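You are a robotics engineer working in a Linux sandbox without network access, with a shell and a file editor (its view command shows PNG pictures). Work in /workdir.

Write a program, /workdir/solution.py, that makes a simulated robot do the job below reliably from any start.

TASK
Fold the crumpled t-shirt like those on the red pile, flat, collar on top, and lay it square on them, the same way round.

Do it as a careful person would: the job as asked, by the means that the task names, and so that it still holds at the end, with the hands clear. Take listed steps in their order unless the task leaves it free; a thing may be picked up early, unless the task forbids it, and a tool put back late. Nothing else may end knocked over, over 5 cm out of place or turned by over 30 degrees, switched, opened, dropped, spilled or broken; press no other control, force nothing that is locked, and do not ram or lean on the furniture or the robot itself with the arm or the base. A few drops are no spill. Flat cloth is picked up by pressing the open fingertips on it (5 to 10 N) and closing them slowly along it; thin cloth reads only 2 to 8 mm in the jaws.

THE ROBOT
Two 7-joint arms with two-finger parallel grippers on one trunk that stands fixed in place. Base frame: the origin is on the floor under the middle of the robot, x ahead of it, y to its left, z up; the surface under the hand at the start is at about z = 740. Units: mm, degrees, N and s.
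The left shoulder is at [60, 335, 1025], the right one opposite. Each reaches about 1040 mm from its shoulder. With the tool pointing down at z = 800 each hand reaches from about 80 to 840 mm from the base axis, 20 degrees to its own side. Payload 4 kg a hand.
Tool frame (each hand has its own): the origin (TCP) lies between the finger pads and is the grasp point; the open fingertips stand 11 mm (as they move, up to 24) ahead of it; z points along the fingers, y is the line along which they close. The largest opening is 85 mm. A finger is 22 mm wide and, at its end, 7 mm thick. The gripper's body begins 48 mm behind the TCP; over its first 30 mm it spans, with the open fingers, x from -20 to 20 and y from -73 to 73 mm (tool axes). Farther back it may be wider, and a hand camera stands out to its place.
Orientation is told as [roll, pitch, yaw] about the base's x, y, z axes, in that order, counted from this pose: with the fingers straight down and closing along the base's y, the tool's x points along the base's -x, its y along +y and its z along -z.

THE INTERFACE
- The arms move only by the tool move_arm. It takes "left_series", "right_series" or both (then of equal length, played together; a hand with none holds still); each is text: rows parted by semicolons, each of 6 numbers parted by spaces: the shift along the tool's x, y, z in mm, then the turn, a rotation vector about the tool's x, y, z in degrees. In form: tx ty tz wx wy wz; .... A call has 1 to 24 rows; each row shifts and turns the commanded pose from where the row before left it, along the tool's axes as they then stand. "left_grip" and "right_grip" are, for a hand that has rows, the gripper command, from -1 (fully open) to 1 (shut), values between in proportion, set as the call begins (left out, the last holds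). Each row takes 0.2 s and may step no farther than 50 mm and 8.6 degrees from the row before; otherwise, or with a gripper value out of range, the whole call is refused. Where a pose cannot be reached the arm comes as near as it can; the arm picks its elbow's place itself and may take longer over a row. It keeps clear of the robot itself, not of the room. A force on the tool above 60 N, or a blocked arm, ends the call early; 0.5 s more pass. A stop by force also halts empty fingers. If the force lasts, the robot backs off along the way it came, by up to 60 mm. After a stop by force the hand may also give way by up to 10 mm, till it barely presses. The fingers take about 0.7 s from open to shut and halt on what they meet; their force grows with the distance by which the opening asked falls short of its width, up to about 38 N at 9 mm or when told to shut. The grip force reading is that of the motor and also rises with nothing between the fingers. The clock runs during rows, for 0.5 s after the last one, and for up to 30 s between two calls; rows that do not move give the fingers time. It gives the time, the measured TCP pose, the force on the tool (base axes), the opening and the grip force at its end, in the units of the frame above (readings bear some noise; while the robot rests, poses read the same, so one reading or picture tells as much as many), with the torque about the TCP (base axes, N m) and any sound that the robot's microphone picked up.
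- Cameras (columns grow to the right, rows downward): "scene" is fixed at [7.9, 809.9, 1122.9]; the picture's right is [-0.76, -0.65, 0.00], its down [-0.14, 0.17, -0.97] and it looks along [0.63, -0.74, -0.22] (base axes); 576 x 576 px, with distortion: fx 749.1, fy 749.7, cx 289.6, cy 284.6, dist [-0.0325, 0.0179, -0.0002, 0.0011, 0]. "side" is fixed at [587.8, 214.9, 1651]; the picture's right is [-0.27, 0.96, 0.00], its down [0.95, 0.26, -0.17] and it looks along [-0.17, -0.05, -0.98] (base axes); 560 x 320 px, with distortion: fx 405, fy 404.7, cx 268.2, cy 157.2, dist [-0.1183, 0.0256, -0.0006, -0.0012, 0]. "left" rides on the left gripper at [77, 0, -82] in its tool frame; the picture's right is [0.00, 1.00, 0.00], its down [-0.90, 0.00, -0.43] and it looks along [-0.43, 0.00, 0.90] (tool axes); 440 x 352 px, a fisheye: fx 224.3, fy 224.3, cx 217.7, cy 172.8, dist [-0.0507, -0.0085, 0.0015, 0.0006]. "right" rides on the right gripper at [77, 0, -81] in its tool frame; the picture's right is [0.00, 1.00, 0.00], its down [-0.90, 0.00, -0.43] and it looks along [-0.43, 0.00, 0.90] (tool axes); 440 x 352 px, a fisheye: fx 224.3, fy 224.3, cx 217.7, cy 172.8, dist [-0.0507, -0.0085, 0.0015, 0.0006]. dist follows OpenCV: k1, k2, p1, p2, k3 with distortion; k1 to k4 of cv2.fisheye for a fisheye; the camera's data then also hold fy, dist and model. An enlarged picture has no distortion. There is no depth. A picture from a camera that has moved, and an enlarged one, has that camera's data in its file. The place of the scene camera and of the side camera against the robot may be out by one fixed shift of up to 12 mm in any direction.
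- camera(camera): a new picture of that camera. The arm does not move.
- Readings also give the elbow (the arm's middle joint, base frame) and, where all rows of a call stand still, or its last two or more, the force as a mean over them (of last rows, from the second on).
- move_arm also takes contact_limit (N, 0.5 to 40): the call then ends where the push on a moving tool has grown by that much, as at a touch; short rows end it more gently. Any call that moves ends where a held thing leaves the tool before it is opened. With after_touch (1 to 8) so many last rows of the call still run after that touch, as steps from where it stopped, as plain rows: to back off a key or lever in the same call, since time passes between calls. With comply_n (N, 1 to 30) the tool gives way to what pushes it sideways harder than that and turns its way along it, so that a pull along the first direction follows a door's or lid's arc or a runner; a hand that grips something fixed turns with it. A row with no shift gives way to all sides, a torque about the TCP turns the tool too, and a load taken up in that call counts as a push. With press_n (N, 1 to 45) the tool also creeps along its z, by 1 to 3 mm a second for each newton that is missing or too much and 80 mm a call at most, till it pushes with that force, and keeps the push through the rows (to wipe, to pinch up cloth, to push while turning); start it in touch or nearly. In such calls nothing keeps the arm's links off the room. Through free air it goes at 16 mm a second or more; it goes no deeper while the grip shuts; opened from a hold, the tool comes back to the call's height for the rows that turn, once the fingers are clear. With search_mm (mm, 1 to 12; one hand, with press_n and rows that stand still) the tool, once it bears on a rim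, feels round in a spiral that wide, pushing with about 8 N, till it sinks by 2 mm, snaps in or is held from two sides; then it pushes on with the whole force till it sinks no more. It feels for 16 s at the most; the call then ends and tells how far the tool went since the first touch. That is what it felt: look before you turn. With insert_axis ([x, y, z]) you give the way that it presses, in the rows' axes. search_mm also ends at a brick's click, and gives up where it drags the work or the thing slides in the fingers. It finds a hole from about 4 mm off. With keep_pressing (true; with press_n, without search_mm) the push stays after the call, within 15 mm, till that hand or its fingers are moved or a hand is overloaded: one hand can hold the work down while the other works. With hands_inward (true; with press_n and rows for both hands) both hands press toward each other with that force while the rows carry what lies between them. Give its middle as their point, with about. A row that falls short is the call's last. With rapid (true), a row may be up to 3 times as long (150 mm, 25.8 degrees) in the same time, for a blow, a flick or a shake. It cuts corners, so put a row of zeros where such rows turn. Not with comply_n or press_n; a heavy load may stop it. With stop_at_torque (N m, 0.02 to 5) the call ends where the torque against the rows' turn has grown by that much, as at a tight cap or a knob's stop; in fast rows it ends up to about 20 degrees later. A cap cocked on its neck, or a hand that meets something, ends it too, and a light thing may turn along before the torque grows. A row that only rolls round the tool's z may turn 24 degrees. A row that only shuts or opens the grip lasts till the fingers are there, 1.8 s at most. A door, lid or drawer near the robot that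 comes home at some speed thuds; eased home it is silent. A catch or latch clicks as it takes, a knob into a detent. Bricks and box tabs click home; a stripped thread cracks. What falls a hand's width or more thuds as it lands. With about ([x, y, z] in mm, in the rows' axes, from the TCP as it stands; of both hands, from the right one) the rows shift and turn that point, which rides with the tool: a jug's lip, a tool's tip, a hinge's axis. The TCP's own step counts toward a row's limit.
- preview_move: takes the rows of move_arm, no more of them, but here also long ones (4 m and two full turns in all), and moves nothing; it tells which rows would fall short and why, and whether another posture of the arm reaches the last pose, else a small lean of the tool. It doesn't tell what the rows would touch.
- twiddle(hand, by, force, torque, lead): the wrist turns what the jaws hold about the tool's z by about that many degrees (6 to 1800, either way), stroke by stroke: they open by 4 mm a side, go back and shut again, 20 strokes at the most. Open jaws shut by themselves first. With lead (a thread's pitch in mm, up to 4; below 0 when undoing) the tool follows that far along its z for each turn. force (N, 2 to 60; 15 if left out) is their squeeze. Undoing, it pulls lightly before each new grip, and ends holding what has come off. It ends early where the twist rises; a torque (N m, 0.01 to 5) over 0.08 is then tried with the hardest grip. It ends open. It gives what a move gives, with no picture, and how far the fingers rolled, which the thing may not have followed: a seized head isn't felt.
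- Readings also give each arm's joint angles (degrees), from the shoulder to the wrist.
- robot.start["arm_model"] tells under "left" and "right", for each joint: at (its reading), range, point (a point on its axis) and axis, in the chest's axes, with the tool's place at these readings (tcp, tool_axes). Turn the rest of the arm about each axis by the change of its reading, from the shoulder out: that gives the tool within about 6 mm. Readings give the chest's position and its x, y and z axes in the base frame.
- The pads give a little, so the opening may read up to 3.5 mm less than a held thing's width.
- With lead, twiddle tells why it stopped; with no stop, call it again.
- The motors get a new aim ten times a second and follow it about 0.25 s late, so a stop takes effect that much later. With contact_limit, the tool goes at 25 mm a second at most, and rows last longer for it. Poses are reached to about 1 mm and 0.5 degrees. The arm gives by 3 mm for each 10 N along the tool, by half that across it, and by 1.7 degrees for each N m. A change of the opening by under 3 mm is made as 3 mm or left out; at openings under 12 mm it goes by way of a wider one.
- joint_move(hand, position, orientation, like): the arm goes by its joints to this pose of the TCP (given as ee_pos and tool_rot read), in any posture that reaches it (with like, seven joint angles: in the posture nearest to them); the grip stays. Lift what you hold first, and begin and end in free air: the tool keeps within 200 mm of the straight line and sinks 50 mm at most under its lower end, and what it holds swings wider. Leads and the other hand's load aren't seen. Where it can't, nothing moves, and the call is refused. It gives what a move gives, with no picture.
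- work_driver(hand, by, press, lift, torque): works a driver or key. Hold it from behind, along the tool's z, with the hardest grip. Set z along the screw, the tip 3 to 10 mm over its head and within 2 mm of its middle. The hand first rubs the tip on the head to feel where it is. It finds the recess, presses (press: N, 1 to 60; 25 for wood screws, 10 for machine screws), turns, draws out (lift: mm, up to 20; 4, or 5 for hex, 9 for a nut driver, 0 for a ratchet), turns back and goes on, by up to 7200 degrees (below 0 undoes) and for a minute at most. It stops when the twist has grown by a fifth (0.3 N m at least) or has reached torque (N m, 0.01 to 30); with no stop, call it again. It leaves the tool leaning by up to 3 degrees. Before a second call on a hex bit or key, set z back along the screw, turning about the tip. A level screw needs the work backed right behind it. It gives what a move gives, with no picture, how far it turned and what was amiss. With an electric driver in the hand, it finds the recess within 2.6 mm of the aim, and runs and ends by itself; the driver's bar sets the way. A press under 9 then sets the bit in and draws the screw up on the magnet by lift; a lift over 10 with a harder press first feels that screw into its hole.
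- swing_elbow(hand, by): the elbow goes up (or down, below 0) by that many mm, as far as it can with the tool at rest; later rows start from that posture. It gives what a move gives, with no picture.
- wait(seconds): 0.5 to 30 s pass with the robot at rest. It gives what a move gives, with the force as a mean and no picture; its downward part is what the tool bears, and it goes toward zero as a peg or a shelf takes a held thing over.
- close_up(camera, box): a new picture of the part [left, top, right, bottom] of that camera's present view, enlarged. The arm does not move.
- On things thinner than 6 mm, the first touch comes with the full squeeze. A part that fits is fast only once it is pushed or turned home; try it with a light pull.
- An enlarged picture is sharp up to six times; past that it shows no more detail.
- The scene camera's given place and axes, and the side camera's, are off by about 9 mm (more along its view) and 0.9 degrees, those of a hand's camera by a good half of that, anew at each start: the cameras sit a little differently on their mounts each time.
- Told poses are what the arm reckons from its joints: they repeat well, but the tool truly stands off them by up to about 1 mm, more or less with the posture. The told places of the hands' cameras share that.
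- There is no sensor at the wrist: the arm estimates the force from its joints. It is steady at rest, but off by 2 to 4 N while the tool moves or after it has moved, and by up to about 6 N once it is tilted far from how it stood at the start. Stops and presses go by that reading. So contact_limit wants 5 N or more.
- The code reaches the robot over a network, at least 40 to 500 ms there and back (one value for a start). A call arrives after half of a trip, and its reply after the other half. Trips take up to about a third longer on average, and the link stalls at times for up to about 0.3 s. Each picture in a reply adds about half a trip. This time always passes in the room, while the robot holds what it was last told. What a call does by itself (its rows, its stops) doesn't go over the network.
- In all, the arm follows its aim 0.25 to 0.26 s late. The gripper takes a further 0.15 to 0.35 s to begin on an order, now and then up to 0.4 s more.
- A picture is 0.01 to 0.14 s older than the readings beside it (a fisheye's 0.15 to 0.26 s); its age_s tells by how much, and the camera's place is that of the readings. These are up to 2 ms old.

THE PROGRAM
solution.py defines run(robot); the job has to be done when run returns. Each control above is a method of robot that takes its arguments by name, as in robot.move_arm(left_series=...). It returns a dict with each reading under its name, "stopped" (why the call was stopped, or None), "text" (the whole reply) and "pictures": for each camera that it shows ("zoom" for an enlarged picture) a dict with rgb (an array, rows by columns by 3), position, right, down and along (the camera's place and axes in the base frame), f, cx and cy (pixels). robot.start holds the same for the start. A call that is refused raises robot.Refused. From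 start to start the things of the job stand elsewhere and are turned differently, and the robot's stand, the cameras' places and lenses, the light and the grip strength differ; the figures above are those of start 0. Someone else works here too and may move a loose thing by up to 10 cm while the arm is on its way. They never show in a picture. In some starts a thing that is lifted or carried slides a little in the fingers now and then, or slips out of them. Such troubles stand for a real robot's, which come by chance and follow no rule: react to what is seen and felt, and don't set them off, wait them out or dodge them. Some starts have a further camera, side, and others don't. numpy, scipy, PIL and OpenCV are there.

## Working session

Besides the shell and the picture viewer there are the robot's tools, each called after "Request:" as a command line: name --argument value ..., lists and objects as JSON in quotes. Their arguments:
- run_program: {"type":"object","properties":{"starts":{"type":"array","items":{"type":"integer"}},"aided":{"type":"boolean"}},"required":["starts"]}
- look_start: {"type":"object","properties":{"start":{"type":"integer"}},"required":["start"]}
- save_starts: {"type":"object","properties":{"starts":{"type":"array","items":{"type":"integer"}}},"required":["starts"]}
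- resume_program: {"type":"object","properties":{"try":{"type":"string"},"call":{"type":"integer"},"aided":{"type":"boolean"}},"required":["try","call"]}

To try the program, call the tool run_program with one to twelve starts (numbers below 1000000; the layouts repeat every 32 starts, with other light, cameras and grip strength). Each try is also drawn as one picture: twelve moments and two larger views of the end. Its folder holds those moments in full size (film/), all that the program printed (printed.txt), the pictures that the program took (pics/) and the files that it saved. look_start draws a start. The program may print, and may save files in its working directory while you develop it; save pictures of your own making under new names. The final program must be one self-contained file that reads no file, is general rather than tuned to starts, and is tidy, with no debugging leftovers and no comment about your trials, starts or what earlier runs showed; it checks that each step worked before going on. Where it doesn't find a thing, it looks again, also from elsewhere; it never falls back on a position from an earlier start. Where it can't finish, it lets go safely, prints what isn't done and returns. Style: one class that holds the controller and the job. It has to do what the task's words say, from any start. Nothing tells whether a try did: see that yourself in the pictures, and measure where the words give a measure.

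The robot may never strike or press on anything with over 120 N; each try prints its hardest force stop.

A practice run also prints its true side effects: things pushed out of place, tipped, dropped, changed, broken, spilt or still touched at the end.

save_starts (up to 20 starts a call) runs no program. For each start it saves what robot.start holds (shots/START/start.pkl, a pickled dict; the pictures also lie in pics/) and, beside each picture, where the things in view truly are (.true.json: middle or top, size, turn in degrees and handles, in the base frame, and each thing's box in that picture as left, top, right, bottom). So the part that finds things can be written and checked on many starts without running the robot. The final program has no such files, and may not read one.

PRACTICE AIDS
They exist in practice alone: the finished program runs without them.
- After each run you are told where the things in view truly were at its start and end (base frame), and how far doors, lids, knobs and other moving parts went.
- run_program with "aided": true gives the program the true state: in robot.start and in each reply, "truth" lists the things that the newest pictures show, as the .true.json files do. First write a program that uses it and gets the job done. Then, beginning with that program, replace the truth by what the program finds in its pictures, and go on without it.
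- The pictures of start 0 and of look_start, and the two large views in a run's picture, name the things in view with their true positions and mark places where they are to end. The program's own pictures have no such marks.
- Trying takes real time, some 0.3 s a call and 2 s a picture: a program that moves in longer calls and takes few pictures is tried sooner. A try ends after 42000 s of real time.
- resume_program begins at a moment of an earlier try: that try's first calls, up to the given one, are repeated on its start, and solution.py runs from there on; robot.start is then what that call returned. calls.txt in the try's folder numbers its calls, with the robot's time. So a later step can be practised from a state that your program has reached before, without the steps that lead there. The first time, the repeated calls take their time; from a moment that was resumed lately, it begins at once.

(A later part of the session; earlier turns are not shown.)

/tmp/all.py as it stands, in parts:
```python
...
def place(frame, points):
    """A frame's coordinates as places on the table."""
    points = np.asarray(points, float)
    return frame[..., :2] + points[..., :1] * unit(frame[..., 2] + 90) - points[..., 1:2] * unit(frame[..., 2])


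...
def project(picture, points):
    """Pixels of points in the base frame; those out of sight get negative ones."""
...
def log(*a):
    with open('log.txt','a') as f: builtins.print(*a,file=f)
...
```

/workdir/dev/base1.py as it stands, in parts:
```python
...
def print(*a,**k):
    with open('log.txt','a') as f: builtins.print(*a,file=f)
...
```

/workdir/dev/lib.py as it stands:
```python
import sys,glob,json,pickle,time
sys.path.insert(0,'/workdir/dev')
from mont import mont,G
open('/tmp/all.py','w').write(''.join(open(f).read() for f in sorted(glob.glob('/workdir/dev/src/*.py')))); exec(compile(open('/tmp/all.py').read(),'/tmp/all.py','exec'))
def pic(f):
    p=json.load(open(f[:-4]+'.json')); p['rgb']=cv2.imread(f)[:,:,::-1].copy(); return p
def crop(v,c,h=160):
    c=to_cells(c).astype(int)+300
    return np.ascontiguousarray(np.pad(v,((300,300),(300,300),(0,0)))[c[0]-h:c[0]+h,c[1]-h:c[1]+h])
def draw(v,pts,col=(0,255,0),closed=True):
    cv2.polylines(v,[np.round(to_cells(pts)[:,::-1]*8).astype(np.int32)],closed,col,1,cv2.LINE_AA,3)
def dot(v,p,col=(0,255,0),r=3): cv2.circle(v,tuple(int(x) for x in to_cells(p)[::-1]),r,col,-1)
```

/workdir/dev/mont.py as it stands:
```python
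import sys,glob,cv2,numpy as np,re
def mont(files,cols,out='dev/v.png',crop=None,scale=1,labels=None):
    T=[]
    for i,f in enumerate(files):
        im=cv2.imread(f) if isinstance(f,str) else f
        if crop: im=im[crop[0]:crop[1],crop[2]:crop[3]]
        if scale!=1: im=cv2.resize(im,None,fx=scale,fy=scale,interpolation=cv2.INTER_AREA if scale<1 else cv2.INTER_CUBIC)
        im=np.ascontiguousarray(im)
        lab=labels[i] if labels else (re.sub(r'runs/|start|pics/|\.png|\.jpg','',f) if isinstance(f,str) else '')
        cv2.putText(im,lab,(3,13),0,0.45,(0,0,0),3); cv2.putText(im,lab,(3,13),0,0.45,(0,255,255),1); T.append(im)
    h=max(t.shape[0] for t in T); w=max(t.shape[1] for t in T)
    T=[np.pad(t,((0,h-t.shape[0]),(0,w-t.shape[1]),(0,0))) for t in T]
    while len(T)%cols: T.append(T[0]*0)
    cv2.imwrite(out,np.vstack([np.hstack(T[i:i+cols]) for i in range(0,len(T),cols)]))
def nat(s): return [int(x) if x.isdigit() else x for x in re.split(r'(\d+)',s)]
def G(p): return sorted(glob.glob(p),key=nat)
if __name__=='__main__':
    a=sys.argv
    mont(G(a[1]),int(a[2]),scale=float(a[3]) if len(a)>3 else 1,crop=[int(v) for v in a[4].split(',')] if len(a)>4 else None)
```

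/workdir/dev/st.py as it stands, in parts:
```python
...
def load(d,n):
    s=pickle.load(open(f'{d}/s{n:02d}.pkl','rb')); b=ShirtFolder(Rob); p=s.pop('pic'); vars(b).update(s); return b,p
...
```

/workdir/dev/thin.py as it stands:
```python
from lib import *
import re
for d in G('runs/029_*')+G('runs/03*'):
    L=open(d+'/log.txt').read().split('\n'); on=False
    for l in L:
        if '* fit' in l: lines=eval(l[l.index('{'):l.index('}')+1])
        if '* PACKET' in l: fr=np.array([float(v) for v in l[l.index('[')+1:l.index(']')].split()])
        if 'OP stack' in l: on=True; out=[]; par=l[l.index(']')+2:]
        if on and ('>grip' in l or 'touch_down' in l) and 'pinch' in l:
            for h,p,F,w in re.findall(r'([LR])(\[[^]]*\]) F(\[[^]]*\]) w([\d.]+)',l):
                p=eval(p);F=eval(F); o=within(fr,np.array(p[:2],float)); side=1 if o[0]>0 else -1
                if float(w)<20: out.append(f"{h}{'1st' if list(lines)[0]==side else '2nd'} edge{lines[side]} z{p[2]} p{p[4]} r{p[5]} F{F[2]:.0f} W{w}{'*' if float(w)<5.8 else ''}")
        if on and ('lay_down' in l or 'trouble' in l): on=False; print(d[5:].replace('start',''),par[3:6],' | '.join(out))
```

```bash
cd /workdir; sed -i "s/if '\* PACKET' in l/if l.startswith('  * PACKET')/" dev/thin.py; python3 dev/thin.py | grep ^030; cat dev/ch2.py; python3 dev/ch2.py 'runs/030_*' 0 21
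```

```text
030_35 a56 L2nd edge82 z743 p-13 r0 F8 W7.6 | R1st edge82 z743 p11 r-2 F9 W7.2
030_46 a56 L1st edge62 z743 p-15 r0 F6 W6.6 | R2nd edge91 z744 p9 r0 F8 W7.3
030_48 a56 L2nd edge94 z742 p19 r0 F8 W5.6* | R1st edge68 z742 p-7 r0 F7 W4.8* | R1st edge68 z742 p-7 r0 F6 W4.8*
030_48 a56 L2nd edge91 z742 p19 r0 F8 W4.1* | R1st edge80 z743 p-7 r0 F8 W6.9 | L2nd edge91 z742 p19 r0 F10 W4.3*
030_49 a56 L2nd edge90 z744 p13 r0 F8 W8.4 | R1st edge71 z743 p-12 r0 F9 W7.2
030_49 a56 L2nd edge84 z744 p11 r0 F7 W7.5 | R1st edge84 z744 p-13 r0 F8 W7.2
030_50 a56 L1st edge70 z744 p-1 r-2 F5 W7.2 | R2nd edge78 z745 p0 r-15 F5 W4.8* | R2nd edge78 z744 p0 r-15 F6 W6.4
030_50 a56 L1st edge79 z744 p-1 r-2 F7 W7.2 | R2nd edge77 z744 p1 r-14 F10 W6.4
030_54 a56 L2nd edge80 z744 p-2 r0 F8 W8.3 | R1st edge84 z745 p-1 r0 F11 W7.5
030_56 a56 L2nd edge79 z743 p-2 r0 F5 W5.0* | R1st edge78 z743 p0 r0 F5 W6.9 | L2nd edge79 z743 p-2 r0 F6 W5.0*
030_56 a56 L2nd edge84 z744 p-3 r0 F10 W7.3 | R1st edge81 z743 p1 r0 F9 W7.6
030_57 a56 L1st edge81 z744 p0 r0 F11 W7.2 | R2nd edge81 z744 p-7 r1 F5 W6.8
030_57 a56 L2nd edge84 z743 p11 r0 F10 W7.2 | R1st edge76 z743 p-14 r-1 F5 W6.8
030_58 a56 L1st edge73 z743 p-14 r0 F5 W8.1 | R2nd edge80 z742 p11 r0 F8 W4.1* | R2nd edge80 z742 p11 r0 F9 W4.3*
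030_61 a56 L2nd edge79 z743 p-6 r0 F8 W6.5 | R1st edge80 z743 p3 r0 F7 W6.8
030_61 a56 L2nd edge75 z744 p-5 r0 F8 W7.9 | R1st edge75 z745 p2 r-1 F8 W7.6
030_91 a56 L2nd edge77 z745 p2 r0 F8 W8.4 | R1st edge83 z744 p-5 r5 F9 W7.9
030_91 a56 L2nd edge79 z745 p2 r0 F8 W7.2 | R1st edge78 z744 p-4 r4 F10 W6.7
from ch import *
T=[];L=[];N=300
for c in [c for c in chains(sys.argv[1]) if c['final']][int(sys.argv[2]):int(sys.argv[3])]:
    ld=lambda n:pickle.load(open(f"{c['d']}/s{n:02d}.pkl",'rb')); nm=c['d'][14:]
    (n0,f0),_,(n2,f2)=c['hist']
    T.append(pv(ld(n0),f0,745,250,215,N,tucked(OUTLINE,90,90))); L.append(f'{nm}/{n0}')
    T.append(pv(ld(n2),c['frame'],748,250,215,N,tucked(OUTLINE,89,89))[:,75:225]); L.append('')
    s=pickle.load(open(f"{c['d']}/final{c['final']}.pkl",'rb')); T.append(fview(s,s['shots'][0],797,150,1.0)[:N,25:275]); L.append(' '.join(c['par'].split()[-3:]))
    T[-3:]=[np.hstack(T[-3:])]; L[-3:]=[L[-3]+' '+L[-1]]
R=[np.hstack([cv2.putText(np.ascontiguousarray(t),l,(3,14),0,0.5,(255,255,0),1) for t,l in list(zip(T,L))[i:i+3]]+[0*T[0]]*(3-len(T[i:i+3]))) for i in range(0,len(T),3)]
cv2.imwrite('dev/v.png',cv2.resize(np.vstack(R),None,fx=0.92,fy=0.92,interpolation=cv2.INTER_AREA))
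```

View /workdir/dev/v.png

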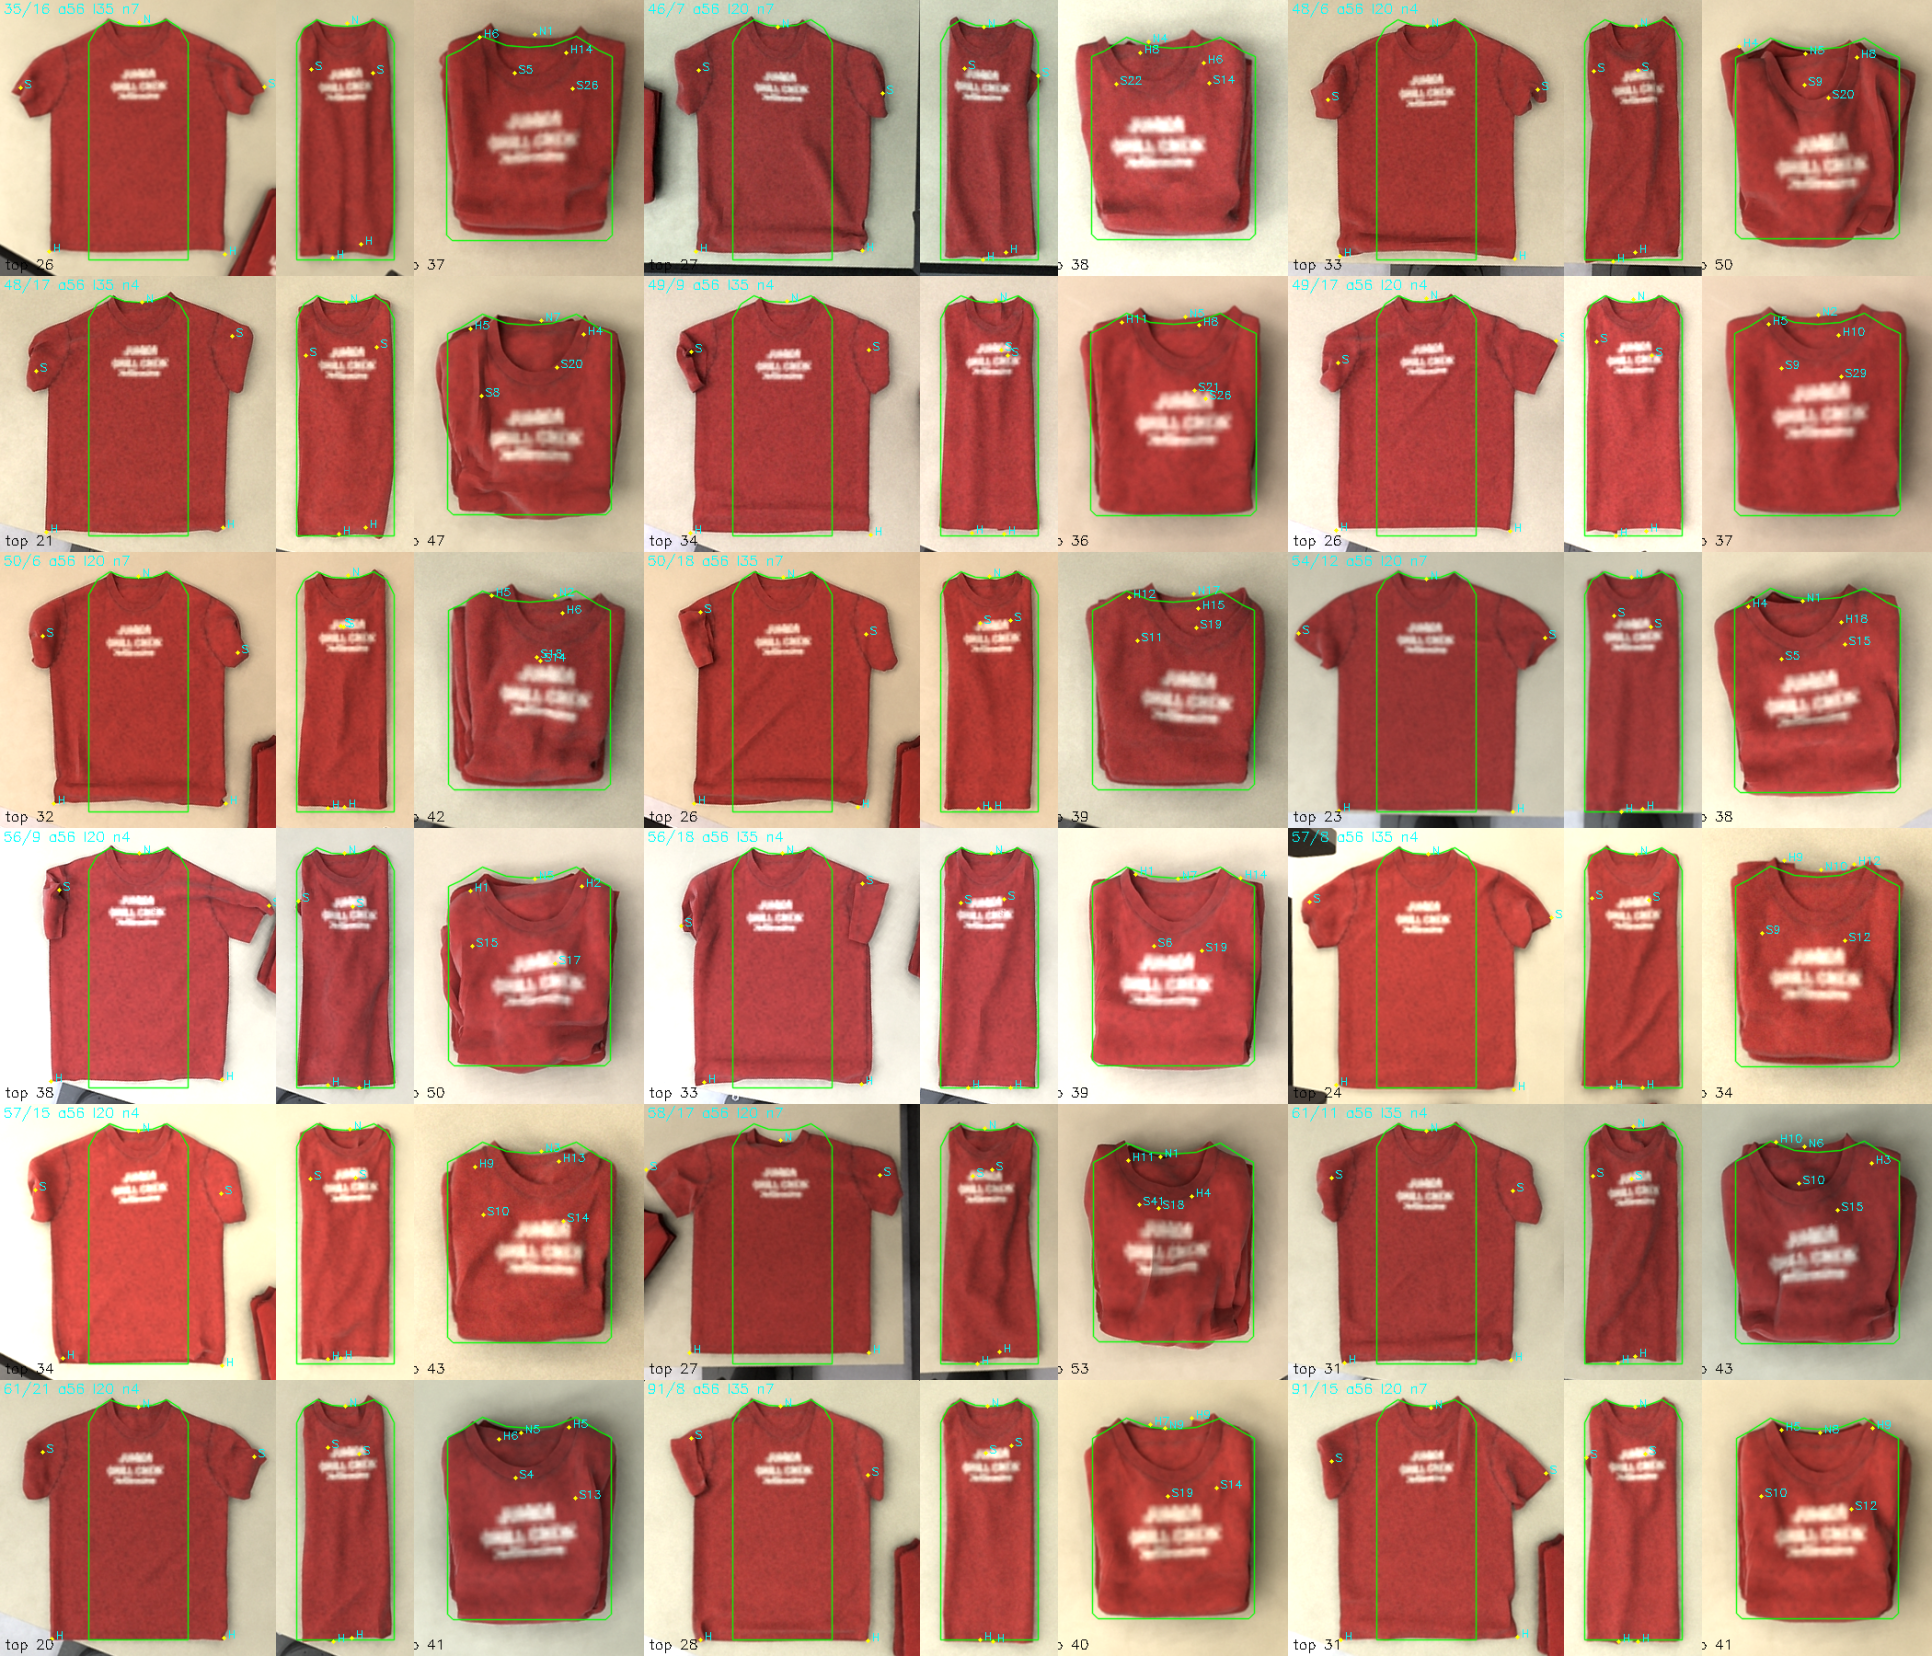

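```bash
cd /workdir; cat > dev/hs.py <<'E'
from lib import *
def sweep(pics,pts,zs,win=5):
    def tex(p,z):
        px=project(p,np.dstack([pts,np.full(pts.shape[:2],z)])).astype(np.float32)
        v=np.log(cv2.remap(p['g'],px[...,0],px[...,1],cv2.INTER_LINEAR)+5)
        return cv2.GaussianBlur(v,(0,0),0.8)-cv2.GaussianBlur(v,(0,0),4)
    for p in pics: p['g']=cv2.GaussianBlur(p['rgb'].astype(np.float32).mean(-1),(0,0),1)
    B=lambda v:cv2.GaussianBlur(v,(0,0),win); S=[]
    for z in zs:
        a,b=(tex(p,z) for p in pics); S.append(B(a*b)/np.sqrt(B(a*a)*B(b*b)+1e-12))
    return np.array(S)
T=[];L=[];R=[]
for f in G(sys.argv[1]+'/final*.pkl'):
    s=pickle.load(open(f,'rb'))
    if len(s['shots'])<2: continue
    pts=place(s['pile'],np.dstack(np.meshgrid(np.arange(120,-120,-2.),np.arange(-20,250,2.))))
    zs=s['pile_top']+np.arange(0,76,1.5); S=sweep(s['shots'],pts,zs); H=zs[S.argmax(0)]-s['pile_top']
    inner=ndimage.median_filter(H,7)[25:110,25:95]; est=np.percentile(inner,97)
    R.append((s['truth']['top_z']-782,est,est+s['pile_top']-782,np.median(inner)))
    T.append(cv2.applyColorMap(np.clip(H*3.4,0,255).astype(np.uint8),cv2.COLORMAP_JET)); L.append(f"{f[14:16]} t{R[-1][0]:.0f} e{est:.0f} c{np.median(S.max(0)[25:110,25:95]):.2f}")
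mont(T,8,labels=L,scale=1.8); R=np.array(R); print(np.corrcoef(R.T)[0]*100,(R-R[:,:1]).mean(0),(R-R[:,:1]).std(0))
E
python3 dev/hs.py 'runs/0[23][90]_*'
```

```text
[100.   30.3  35.5  55. ] [ 0.  25.5 18.7 -5.8] [0.  7.1 7.6 6.1]
```

View /workdir/dev/v.png

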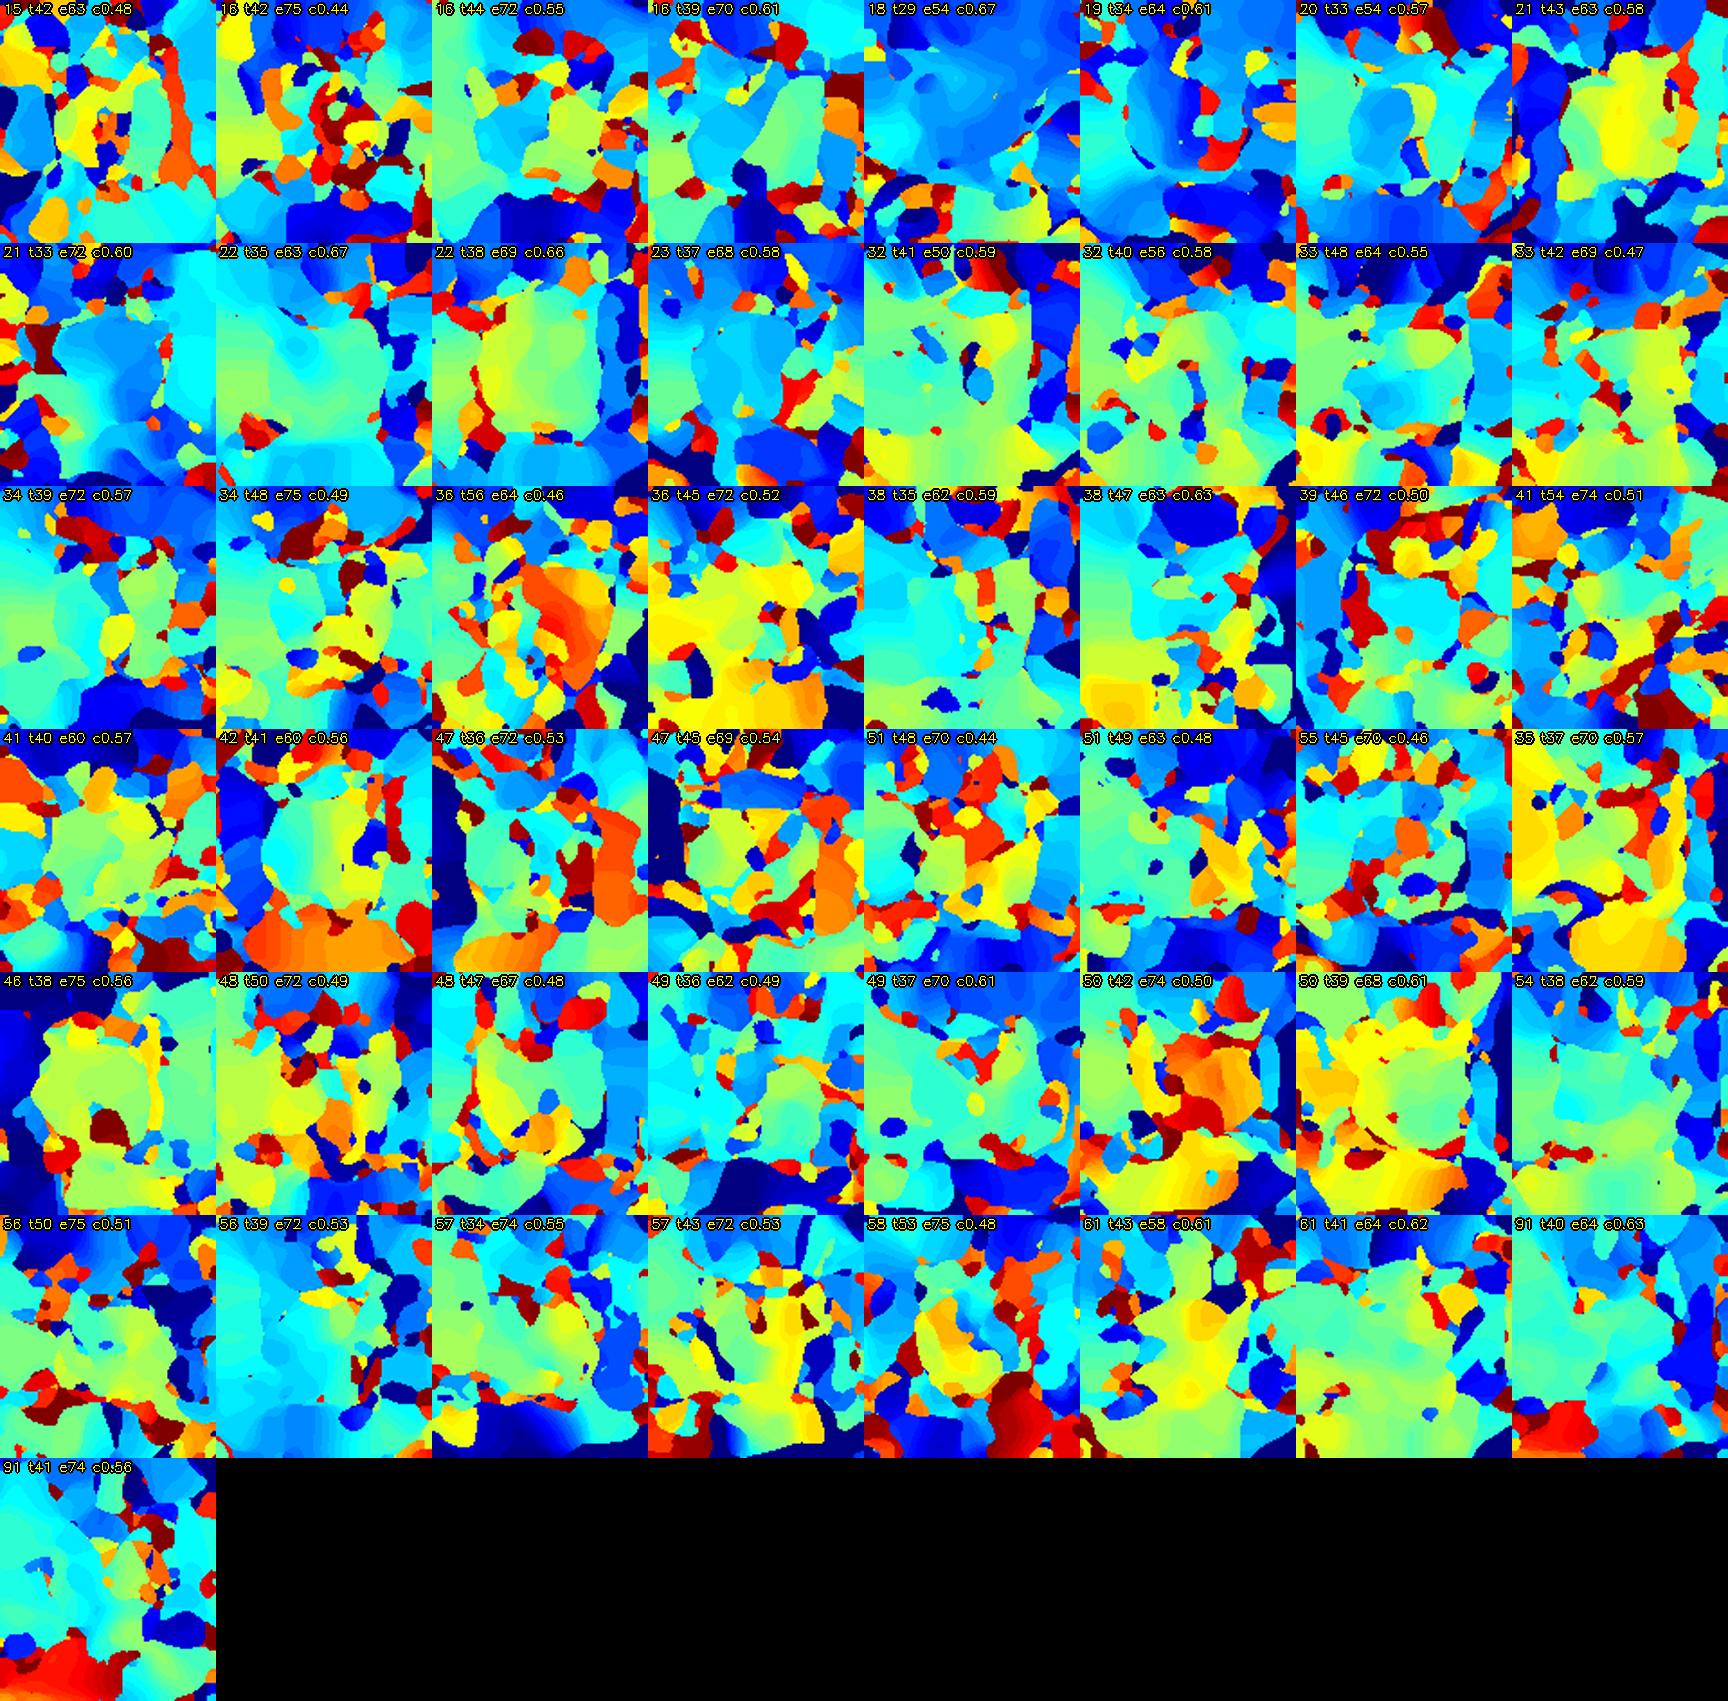

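```bash
cd /workdir; wc -l dev/src/*.py; cat dev/src/a_head.py
```

```text
  245 dev/src/a_head.py
  267 dev/src/b_see.py
  417 dev/src/c_ctl.py
  206 dev/src/d_job.py
  241 dev/src/e_job.py
   10 dev/src/f_run.py
   93 dev/src/y_dev.py
 1479 total
"""Folds a crumpled t-shirt like those on the pile and lays it square on them.

The shirt is hung up and laid out again until it lies flat with its print up. Both sides are
then tucked under, and the strip that is left is lifted across its middle and laid on the pile
with its lower half under. If it doesn't lie neatly there, it is taken back and folded anew.

A hand pose is six numbers: the place of the fingertips, then yaw (the side that the hand's
camera is on), pitch (about the closing line) and roll, in degrees. A frame is a place on the
table and a heading; its coordinates run to the left of that heading and back against it.
"""
import itertools
from contextlib import suppress

import cv2
import numpy as np
from scipy import ndimage, optimize
from scipy.spatial.transform import Rotation

HANDS = ("left", "right")
OTHER = {"left": "right", "right": "left"}
SIDE = {"left": 1, "right": -1}
TABLE = 740.0
MOST_PINCHES = 66
FLAT_LAYS = ("hem", "shoulders")


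# Plane geometry

def unit(degrees):
    a = np.radians(degrees)
    return np.stack([np.cos(a), np.sin(a)], -1)


def heading(v):
    return np.degrees(np.arctan2(v[..., 1], v[..., 0]))


def wrap(degrees, period=360):
    return (degrees + period / 2) % period - period / 2


def length(v):
    return np.linalg.norm(v, axis=-1)


def place(frame, points):
    """A frame's coordinates as places on the table."""
    points = np.asarray(points, float)
    return frame[..., :2] + points[..., :1] * unit(frame[..., 2] + 90) - points[..., 1:2] * unit(frame[..., 2])


def within(frame, points):
    """Places on the table in a frame's coordinates."""
    return (points - frame[:2]) @ np.stack([unit(frame[2] + 90), -unit(frame[2])], -1)


def alike(frames, frame):
    return (length(frames[:, :2] - frame[:2]) < 100) & (np.abs(wrap(frames[:, 2] - frame[2])) < 21)


def box_distance(points, low, high):
    """The distance of points from a box, negative inside it."""
    beyond = np.maximum(low - points, points - high)
    return length(np.maximum(beyond, 0)) + np.minimum(beyond.max(-1), 0)


def mirrored(half):
    half = np.array(half, float)
    return np.vstack([half, np.c_[-half[::-1, 0], half[::-1, 1:]]])


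def resample(polygon, spacing):
    ring = np.vstack([polygon, polygon[:1]])
    run = np.r_[0, np.cumsum(length(np.diff(ring, axis=0)))]
    at = np.linspace(0, run[-1], int(run[-1] / spacing), endpoint=False)
    return np.stack([np.interp(at, run, ring[:, k]) for k in (0, 1)], -1)


# The arms

SHOULDER = {"left": np.array([60.0, 335.0, 1025.0]), "right": np.array([60.0, -335.0, 1025.0])}
UPPER_ARM, FOREARM, HAND_LENGTH, FINGERTIP = 420.0, 315.0, 309.5, 24.0
# Balls that cover a hand, the fingers last: place in the tool's axes, and radius.
HAND_BALLS = np.array([(0, 0, -245, 46), (0, 0, -185, 46), (0, 0, -130, 44), (0, 35, -70, 32),
                       (0, -35, -70, 32), (77, 0, -90, 28), (58, 22, -175, 26),
                       (58, -22, -175, 26), (0, 0, -10, 22)], float)
RADII = np.r_[55, 62, 68, 62, 56, 52, 50, HAND_BALLS[:, 3]]
MOST_STRAIN = 4
# The degrees by which yaw, pitch and roll may readily differ at each pose of a lay, and from
# one pose to the next. A hand that turns in the plane of the cloth it holds twists a fold open.
NEAT_GIVE = np.array([(20, 40, 10), (12, 40, 0), (25, 40, 30), (25, 50, 40), (25, 50, 40), (20, 40, 30),
                      (15, 30, 15), (30, 40, 40)], float)
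LOOSE_GIVE = np.array([(30, 40, 10), (25, 40, 0), (50, 40, 30)] + [(90, 50, 50)] * 3 + [(90, 35, 30), (90, 40, 40)], float)
LOOSE_DRIFT, FOLD_DRIFT = (30, 18, 30), (2, 2, 30)


def tip_offset(axes):
    """From the TCP to the point under the fingertips that is level with their lowest edge."""
    offset = FINGERTIP * axes[..., 2]
    offset[..., 2] -= 11 * np.abs(axes[..., 2, 0]) + 4 * np.abs(axes[..., 2, 1])
    return offset


def tool_frame(pose):
    """The TCP and the tool's axes (as columns) of one hand pose or of many."""
    pose = np.asarray(pose, float)
    angles = pose[..., [3, 5, 4]].reshape(-1, 3) * [1, 1, -1]
    axes = Rotation.from_euler("ZXY", angles, degrees=True).as_matrix() * [1, -1, -1]
    axes = axes.reshape(pose.shape[:-1] + (3, 3))
    return pose[..., :3] - tip_offset(axes), axes


def arm_model(hand, pose, clearance):
    """Ball centres along an arm, and by how far it is past its own limits and the room's."""
    tcp, axes = tool_frame(pose)
    shoulder = SHOULDER[hand]
    wrist = tcp - HAND_LENGTH * axes[..., 2]
    reach = length(wrist - shoulder)
    out = (wrist - shoulder) / reach[..., None]
    span = np.clip(reach, 200, UPPER_ARM + FOREARM - 2)[..., None]
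    along = (UPPER_ARM ** 2 - FOREARM ** 2 + span ** 2) / (2 * span)
    up = np.array([0, 0, 1.0]) - out * out[..., 2:]
    elbow = shoulder + along * out + np.sqrt(UPPER_ARM ** 2 - along ** 2) * up / length(up)[..., None]
    links = [shoulder + t * (elbow - shoulder) for t in (0.35, 0.7, 1)]
    links += [elbow + t * (wrist - elbow) for t in (0.25, 0.5, 0.75, 1)]
    palm = tcp[..., None, :] + HAND_BALLS[:, :3] @ np.swapaxes(axes, -1, -2)
    forearm = (wrist - elbow) / length(wrist - elbow)[..., None]
    bend = np.degrees(np.arccos(np.clip((forearm * axes[..., 2]).sum(-1), -1, 1)))
    twist = np.abs(wrap(pose[..., 3] - heading(pose[..., :2] - shoulder[:2])))
    lean = np.degrees(np.arccos(np.clip(-axes[..., 2, 2], -1, 1)))
    balls = np.concatenate([np.stack(links, -2), palm], -2)
    crowded = (RADII + 10 - clearance(balls))[..., :-1].max(-1)
    excess = np.stack([(reach - 720) / 2, (300 - reach) / 4, (bend - 106) / 1.5,
                       (twist - 140) / 4, (lean - 65) / 5, crowded / 1.2], -1)
    return balls, np.maximum(excess, 0)


def gaps(left, right):
    """The distance of each ball of the left arm from the right arm."""
    square = ((left ** 2).sum(-1)[..., :, None] + (right ** 2).sum(-1)[..., None, :]
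              - 2 * left @ np.swapaxes(right, -1, -2))
    return (np.sqrt(np.maximum(square, 1)) - RADII[:, None] - RADII).min(-1)


def strain(poses, clearance):
    """By how far both arms are past their limits or too near each other, at each pose."""
    (left, a), (right, b) = (arm_model(hand, poses[hand], clearance) for hand in HANDS)
    return np.concatenate([a, b, np.maximum(25 - gaps(left, right), 0) / 4], -1)


def ease(wanted, give, drift, clearance, rounds=12):
    """Turns the hands as little as needed for both arms to follow their tracks.

    wanted and give hold, for each hand, poses and the degrees by which each angle may
    readily differ; drift is how much of that may come about between two poses. Returns the
    poses, the cost of the changes and the strain that is left.
    """
    base = np.stack([wanted[hand] for hand in HANDS])
    base[..., 3] = np.unwrap(base[..., 3], period=360)
    scale = np.stack([give[hand] for hand in HANDS])
    free = np.flatnonzero(scale > 0)

    def poses_at(x):
        change = np.zeros((len(x), scale.size))
        change[:, free] = x
        change = change.reshape((-1,) + scale.shape) * scale
        return base + np.concatenate([0 * change, change], -1), change

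    def strain_along(poses):
        between = [poses[:, :, :-1] + t * np.diff(poses, axis=2) for t in (1 / 3, 2 / 3)]
        return strain(dict(zip(HANDS, np.swapaxes(np.concatenate([poses] + between, 2), 0, 1))), clearance)

    def residuals(x):
        poses, change = poses_at(x)
        parts = x, np.diff(change, axis=2) / drift, strain_along(poses)
        return np.hstack([part.reshape(len(x), -1) for part in parts])

    x = np.zeros(len(free))
    for _ in range(rounds):
        r = residuals(x + np.vstack([0 * x, 1e-3 * np.eye(len(x))]))
        jacobian = (r[1:] - r[0]).T / 1e-3
        step = -np.linalg.solve(jacobian.T @ jacobian, jacobian.T @ r[0])
        tries = x + np.array([0, 0.05, 0.15, 0.35, 0.65, 1])[:, None] * step
        costs = (residuals(tries) ** 2).sum(1)
        x = tries[costs.argmin()]
        if costs.min() > 0.995 * costs[0]:
            break
    poses = poses_at(x[None])[0]
    return dict(zip(HANDS, poses[0])), float(costs.min()), float(strain_along(poses).max())


def workable(options, most_cost=np.inf, most_strain=MOST_STRAIN):
    """The plans among these results of ease that are within the arms' means."""
    return [plan for plan, cost, left in options if cost < most_cost and left <= most_strain]


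def turned_round(track):
    """The same track with the hand's camera on the other side."""
    return np.asarray(track, float) * [1, 1, 1, 1, -1, -1] + [0, 0, 0, 180, 0, 0]


def effort_table(heights, yaws):
    """How hard places are to reach, by their distance from the shoulder, height and the hand's yaw."""
    far, high, yaw, lean = np.meshgrid(np.arange(0, 1400, 20), heights, yaws, np.arange(-47, 70, 5), indexing="ij")
    poses = np.stack([60 + far, 335 + 0 * far, TABLE + high, yaw, lean, 0 * far], -1).astype(float)
    excess = arm_model("left", poses, lambda points: points[..., 2] - TABLE)[1]
    return np.minimum((lean / 30) ** 2 + (excess ** 2).sum(-1) / 4, 300).min(-1).squeeze()


CARRY_EFFORT, PINCH_EFFORT = effort_table(np.arange(0, 640, 20), [0]), effort_table([0], np.arange(0, 91, 10))


def effort(tips, yaws=None):
    """A quick estimate of how hard it is to have the given hands at these places and heights.

    With yaws, they are to pinch there, and so can lean in one direction only.
    """
    total = 0
    for hand, tip in tips.items():
        arm = tip[..., :2] - SHOULDER[hand][:2]
        table, index = CARRY_EFFORT, tip[..., 2] / 20
        if yaws is not None:
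            table, index = PINCH_EFFORT, np.abs(wrap(yaws[hand] - heading(arm), 180)) / 10
        total += ndimage.map_coordinates(table, [length(arm) / 20, index], order=1, mode="nearest")
        if OTHER[hand] in tips:
            other = tips[OTHER[hand]][..., :2] - SHOULDER[hand][:2]
            beside = SIDE[hand] * (other[..., 0] * arm[..., 1] - other[..., 1] * arm[..., 0]) / length(arm)
            before = np.clip((length(arm) - length(other)) / 150, 0, 1)
            total += (before * np.maximum(150 + 0.1 * tip[..., 2] - beside, 0) / 35) ** 2
    return total


def shared_effort(frames, points, yaw=None):
    """The effort of two points of each frame, for both ways to share them out; yaw is the frame's own."""
    tips = np.swapaxes(raised(frames, points), 0, 1)
    yaws = None if yaw is None else dict.fromkeys(HANDS, frames[:, 2] + yaw)
    return np.array([effort(dict(zip(order, tips)), yaws) for order in (HANDS, HANDS[::-1])])


def raised(frames, points):
    """Points given as two frame coordinates and a height, in each of many frames."""
    points = np.asarray(points, float)
    flat = place(frames[:, None], points)
    return np.dstack([flat, np.broadcast_to(points[:, 2], flat.shape[:2])])
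```

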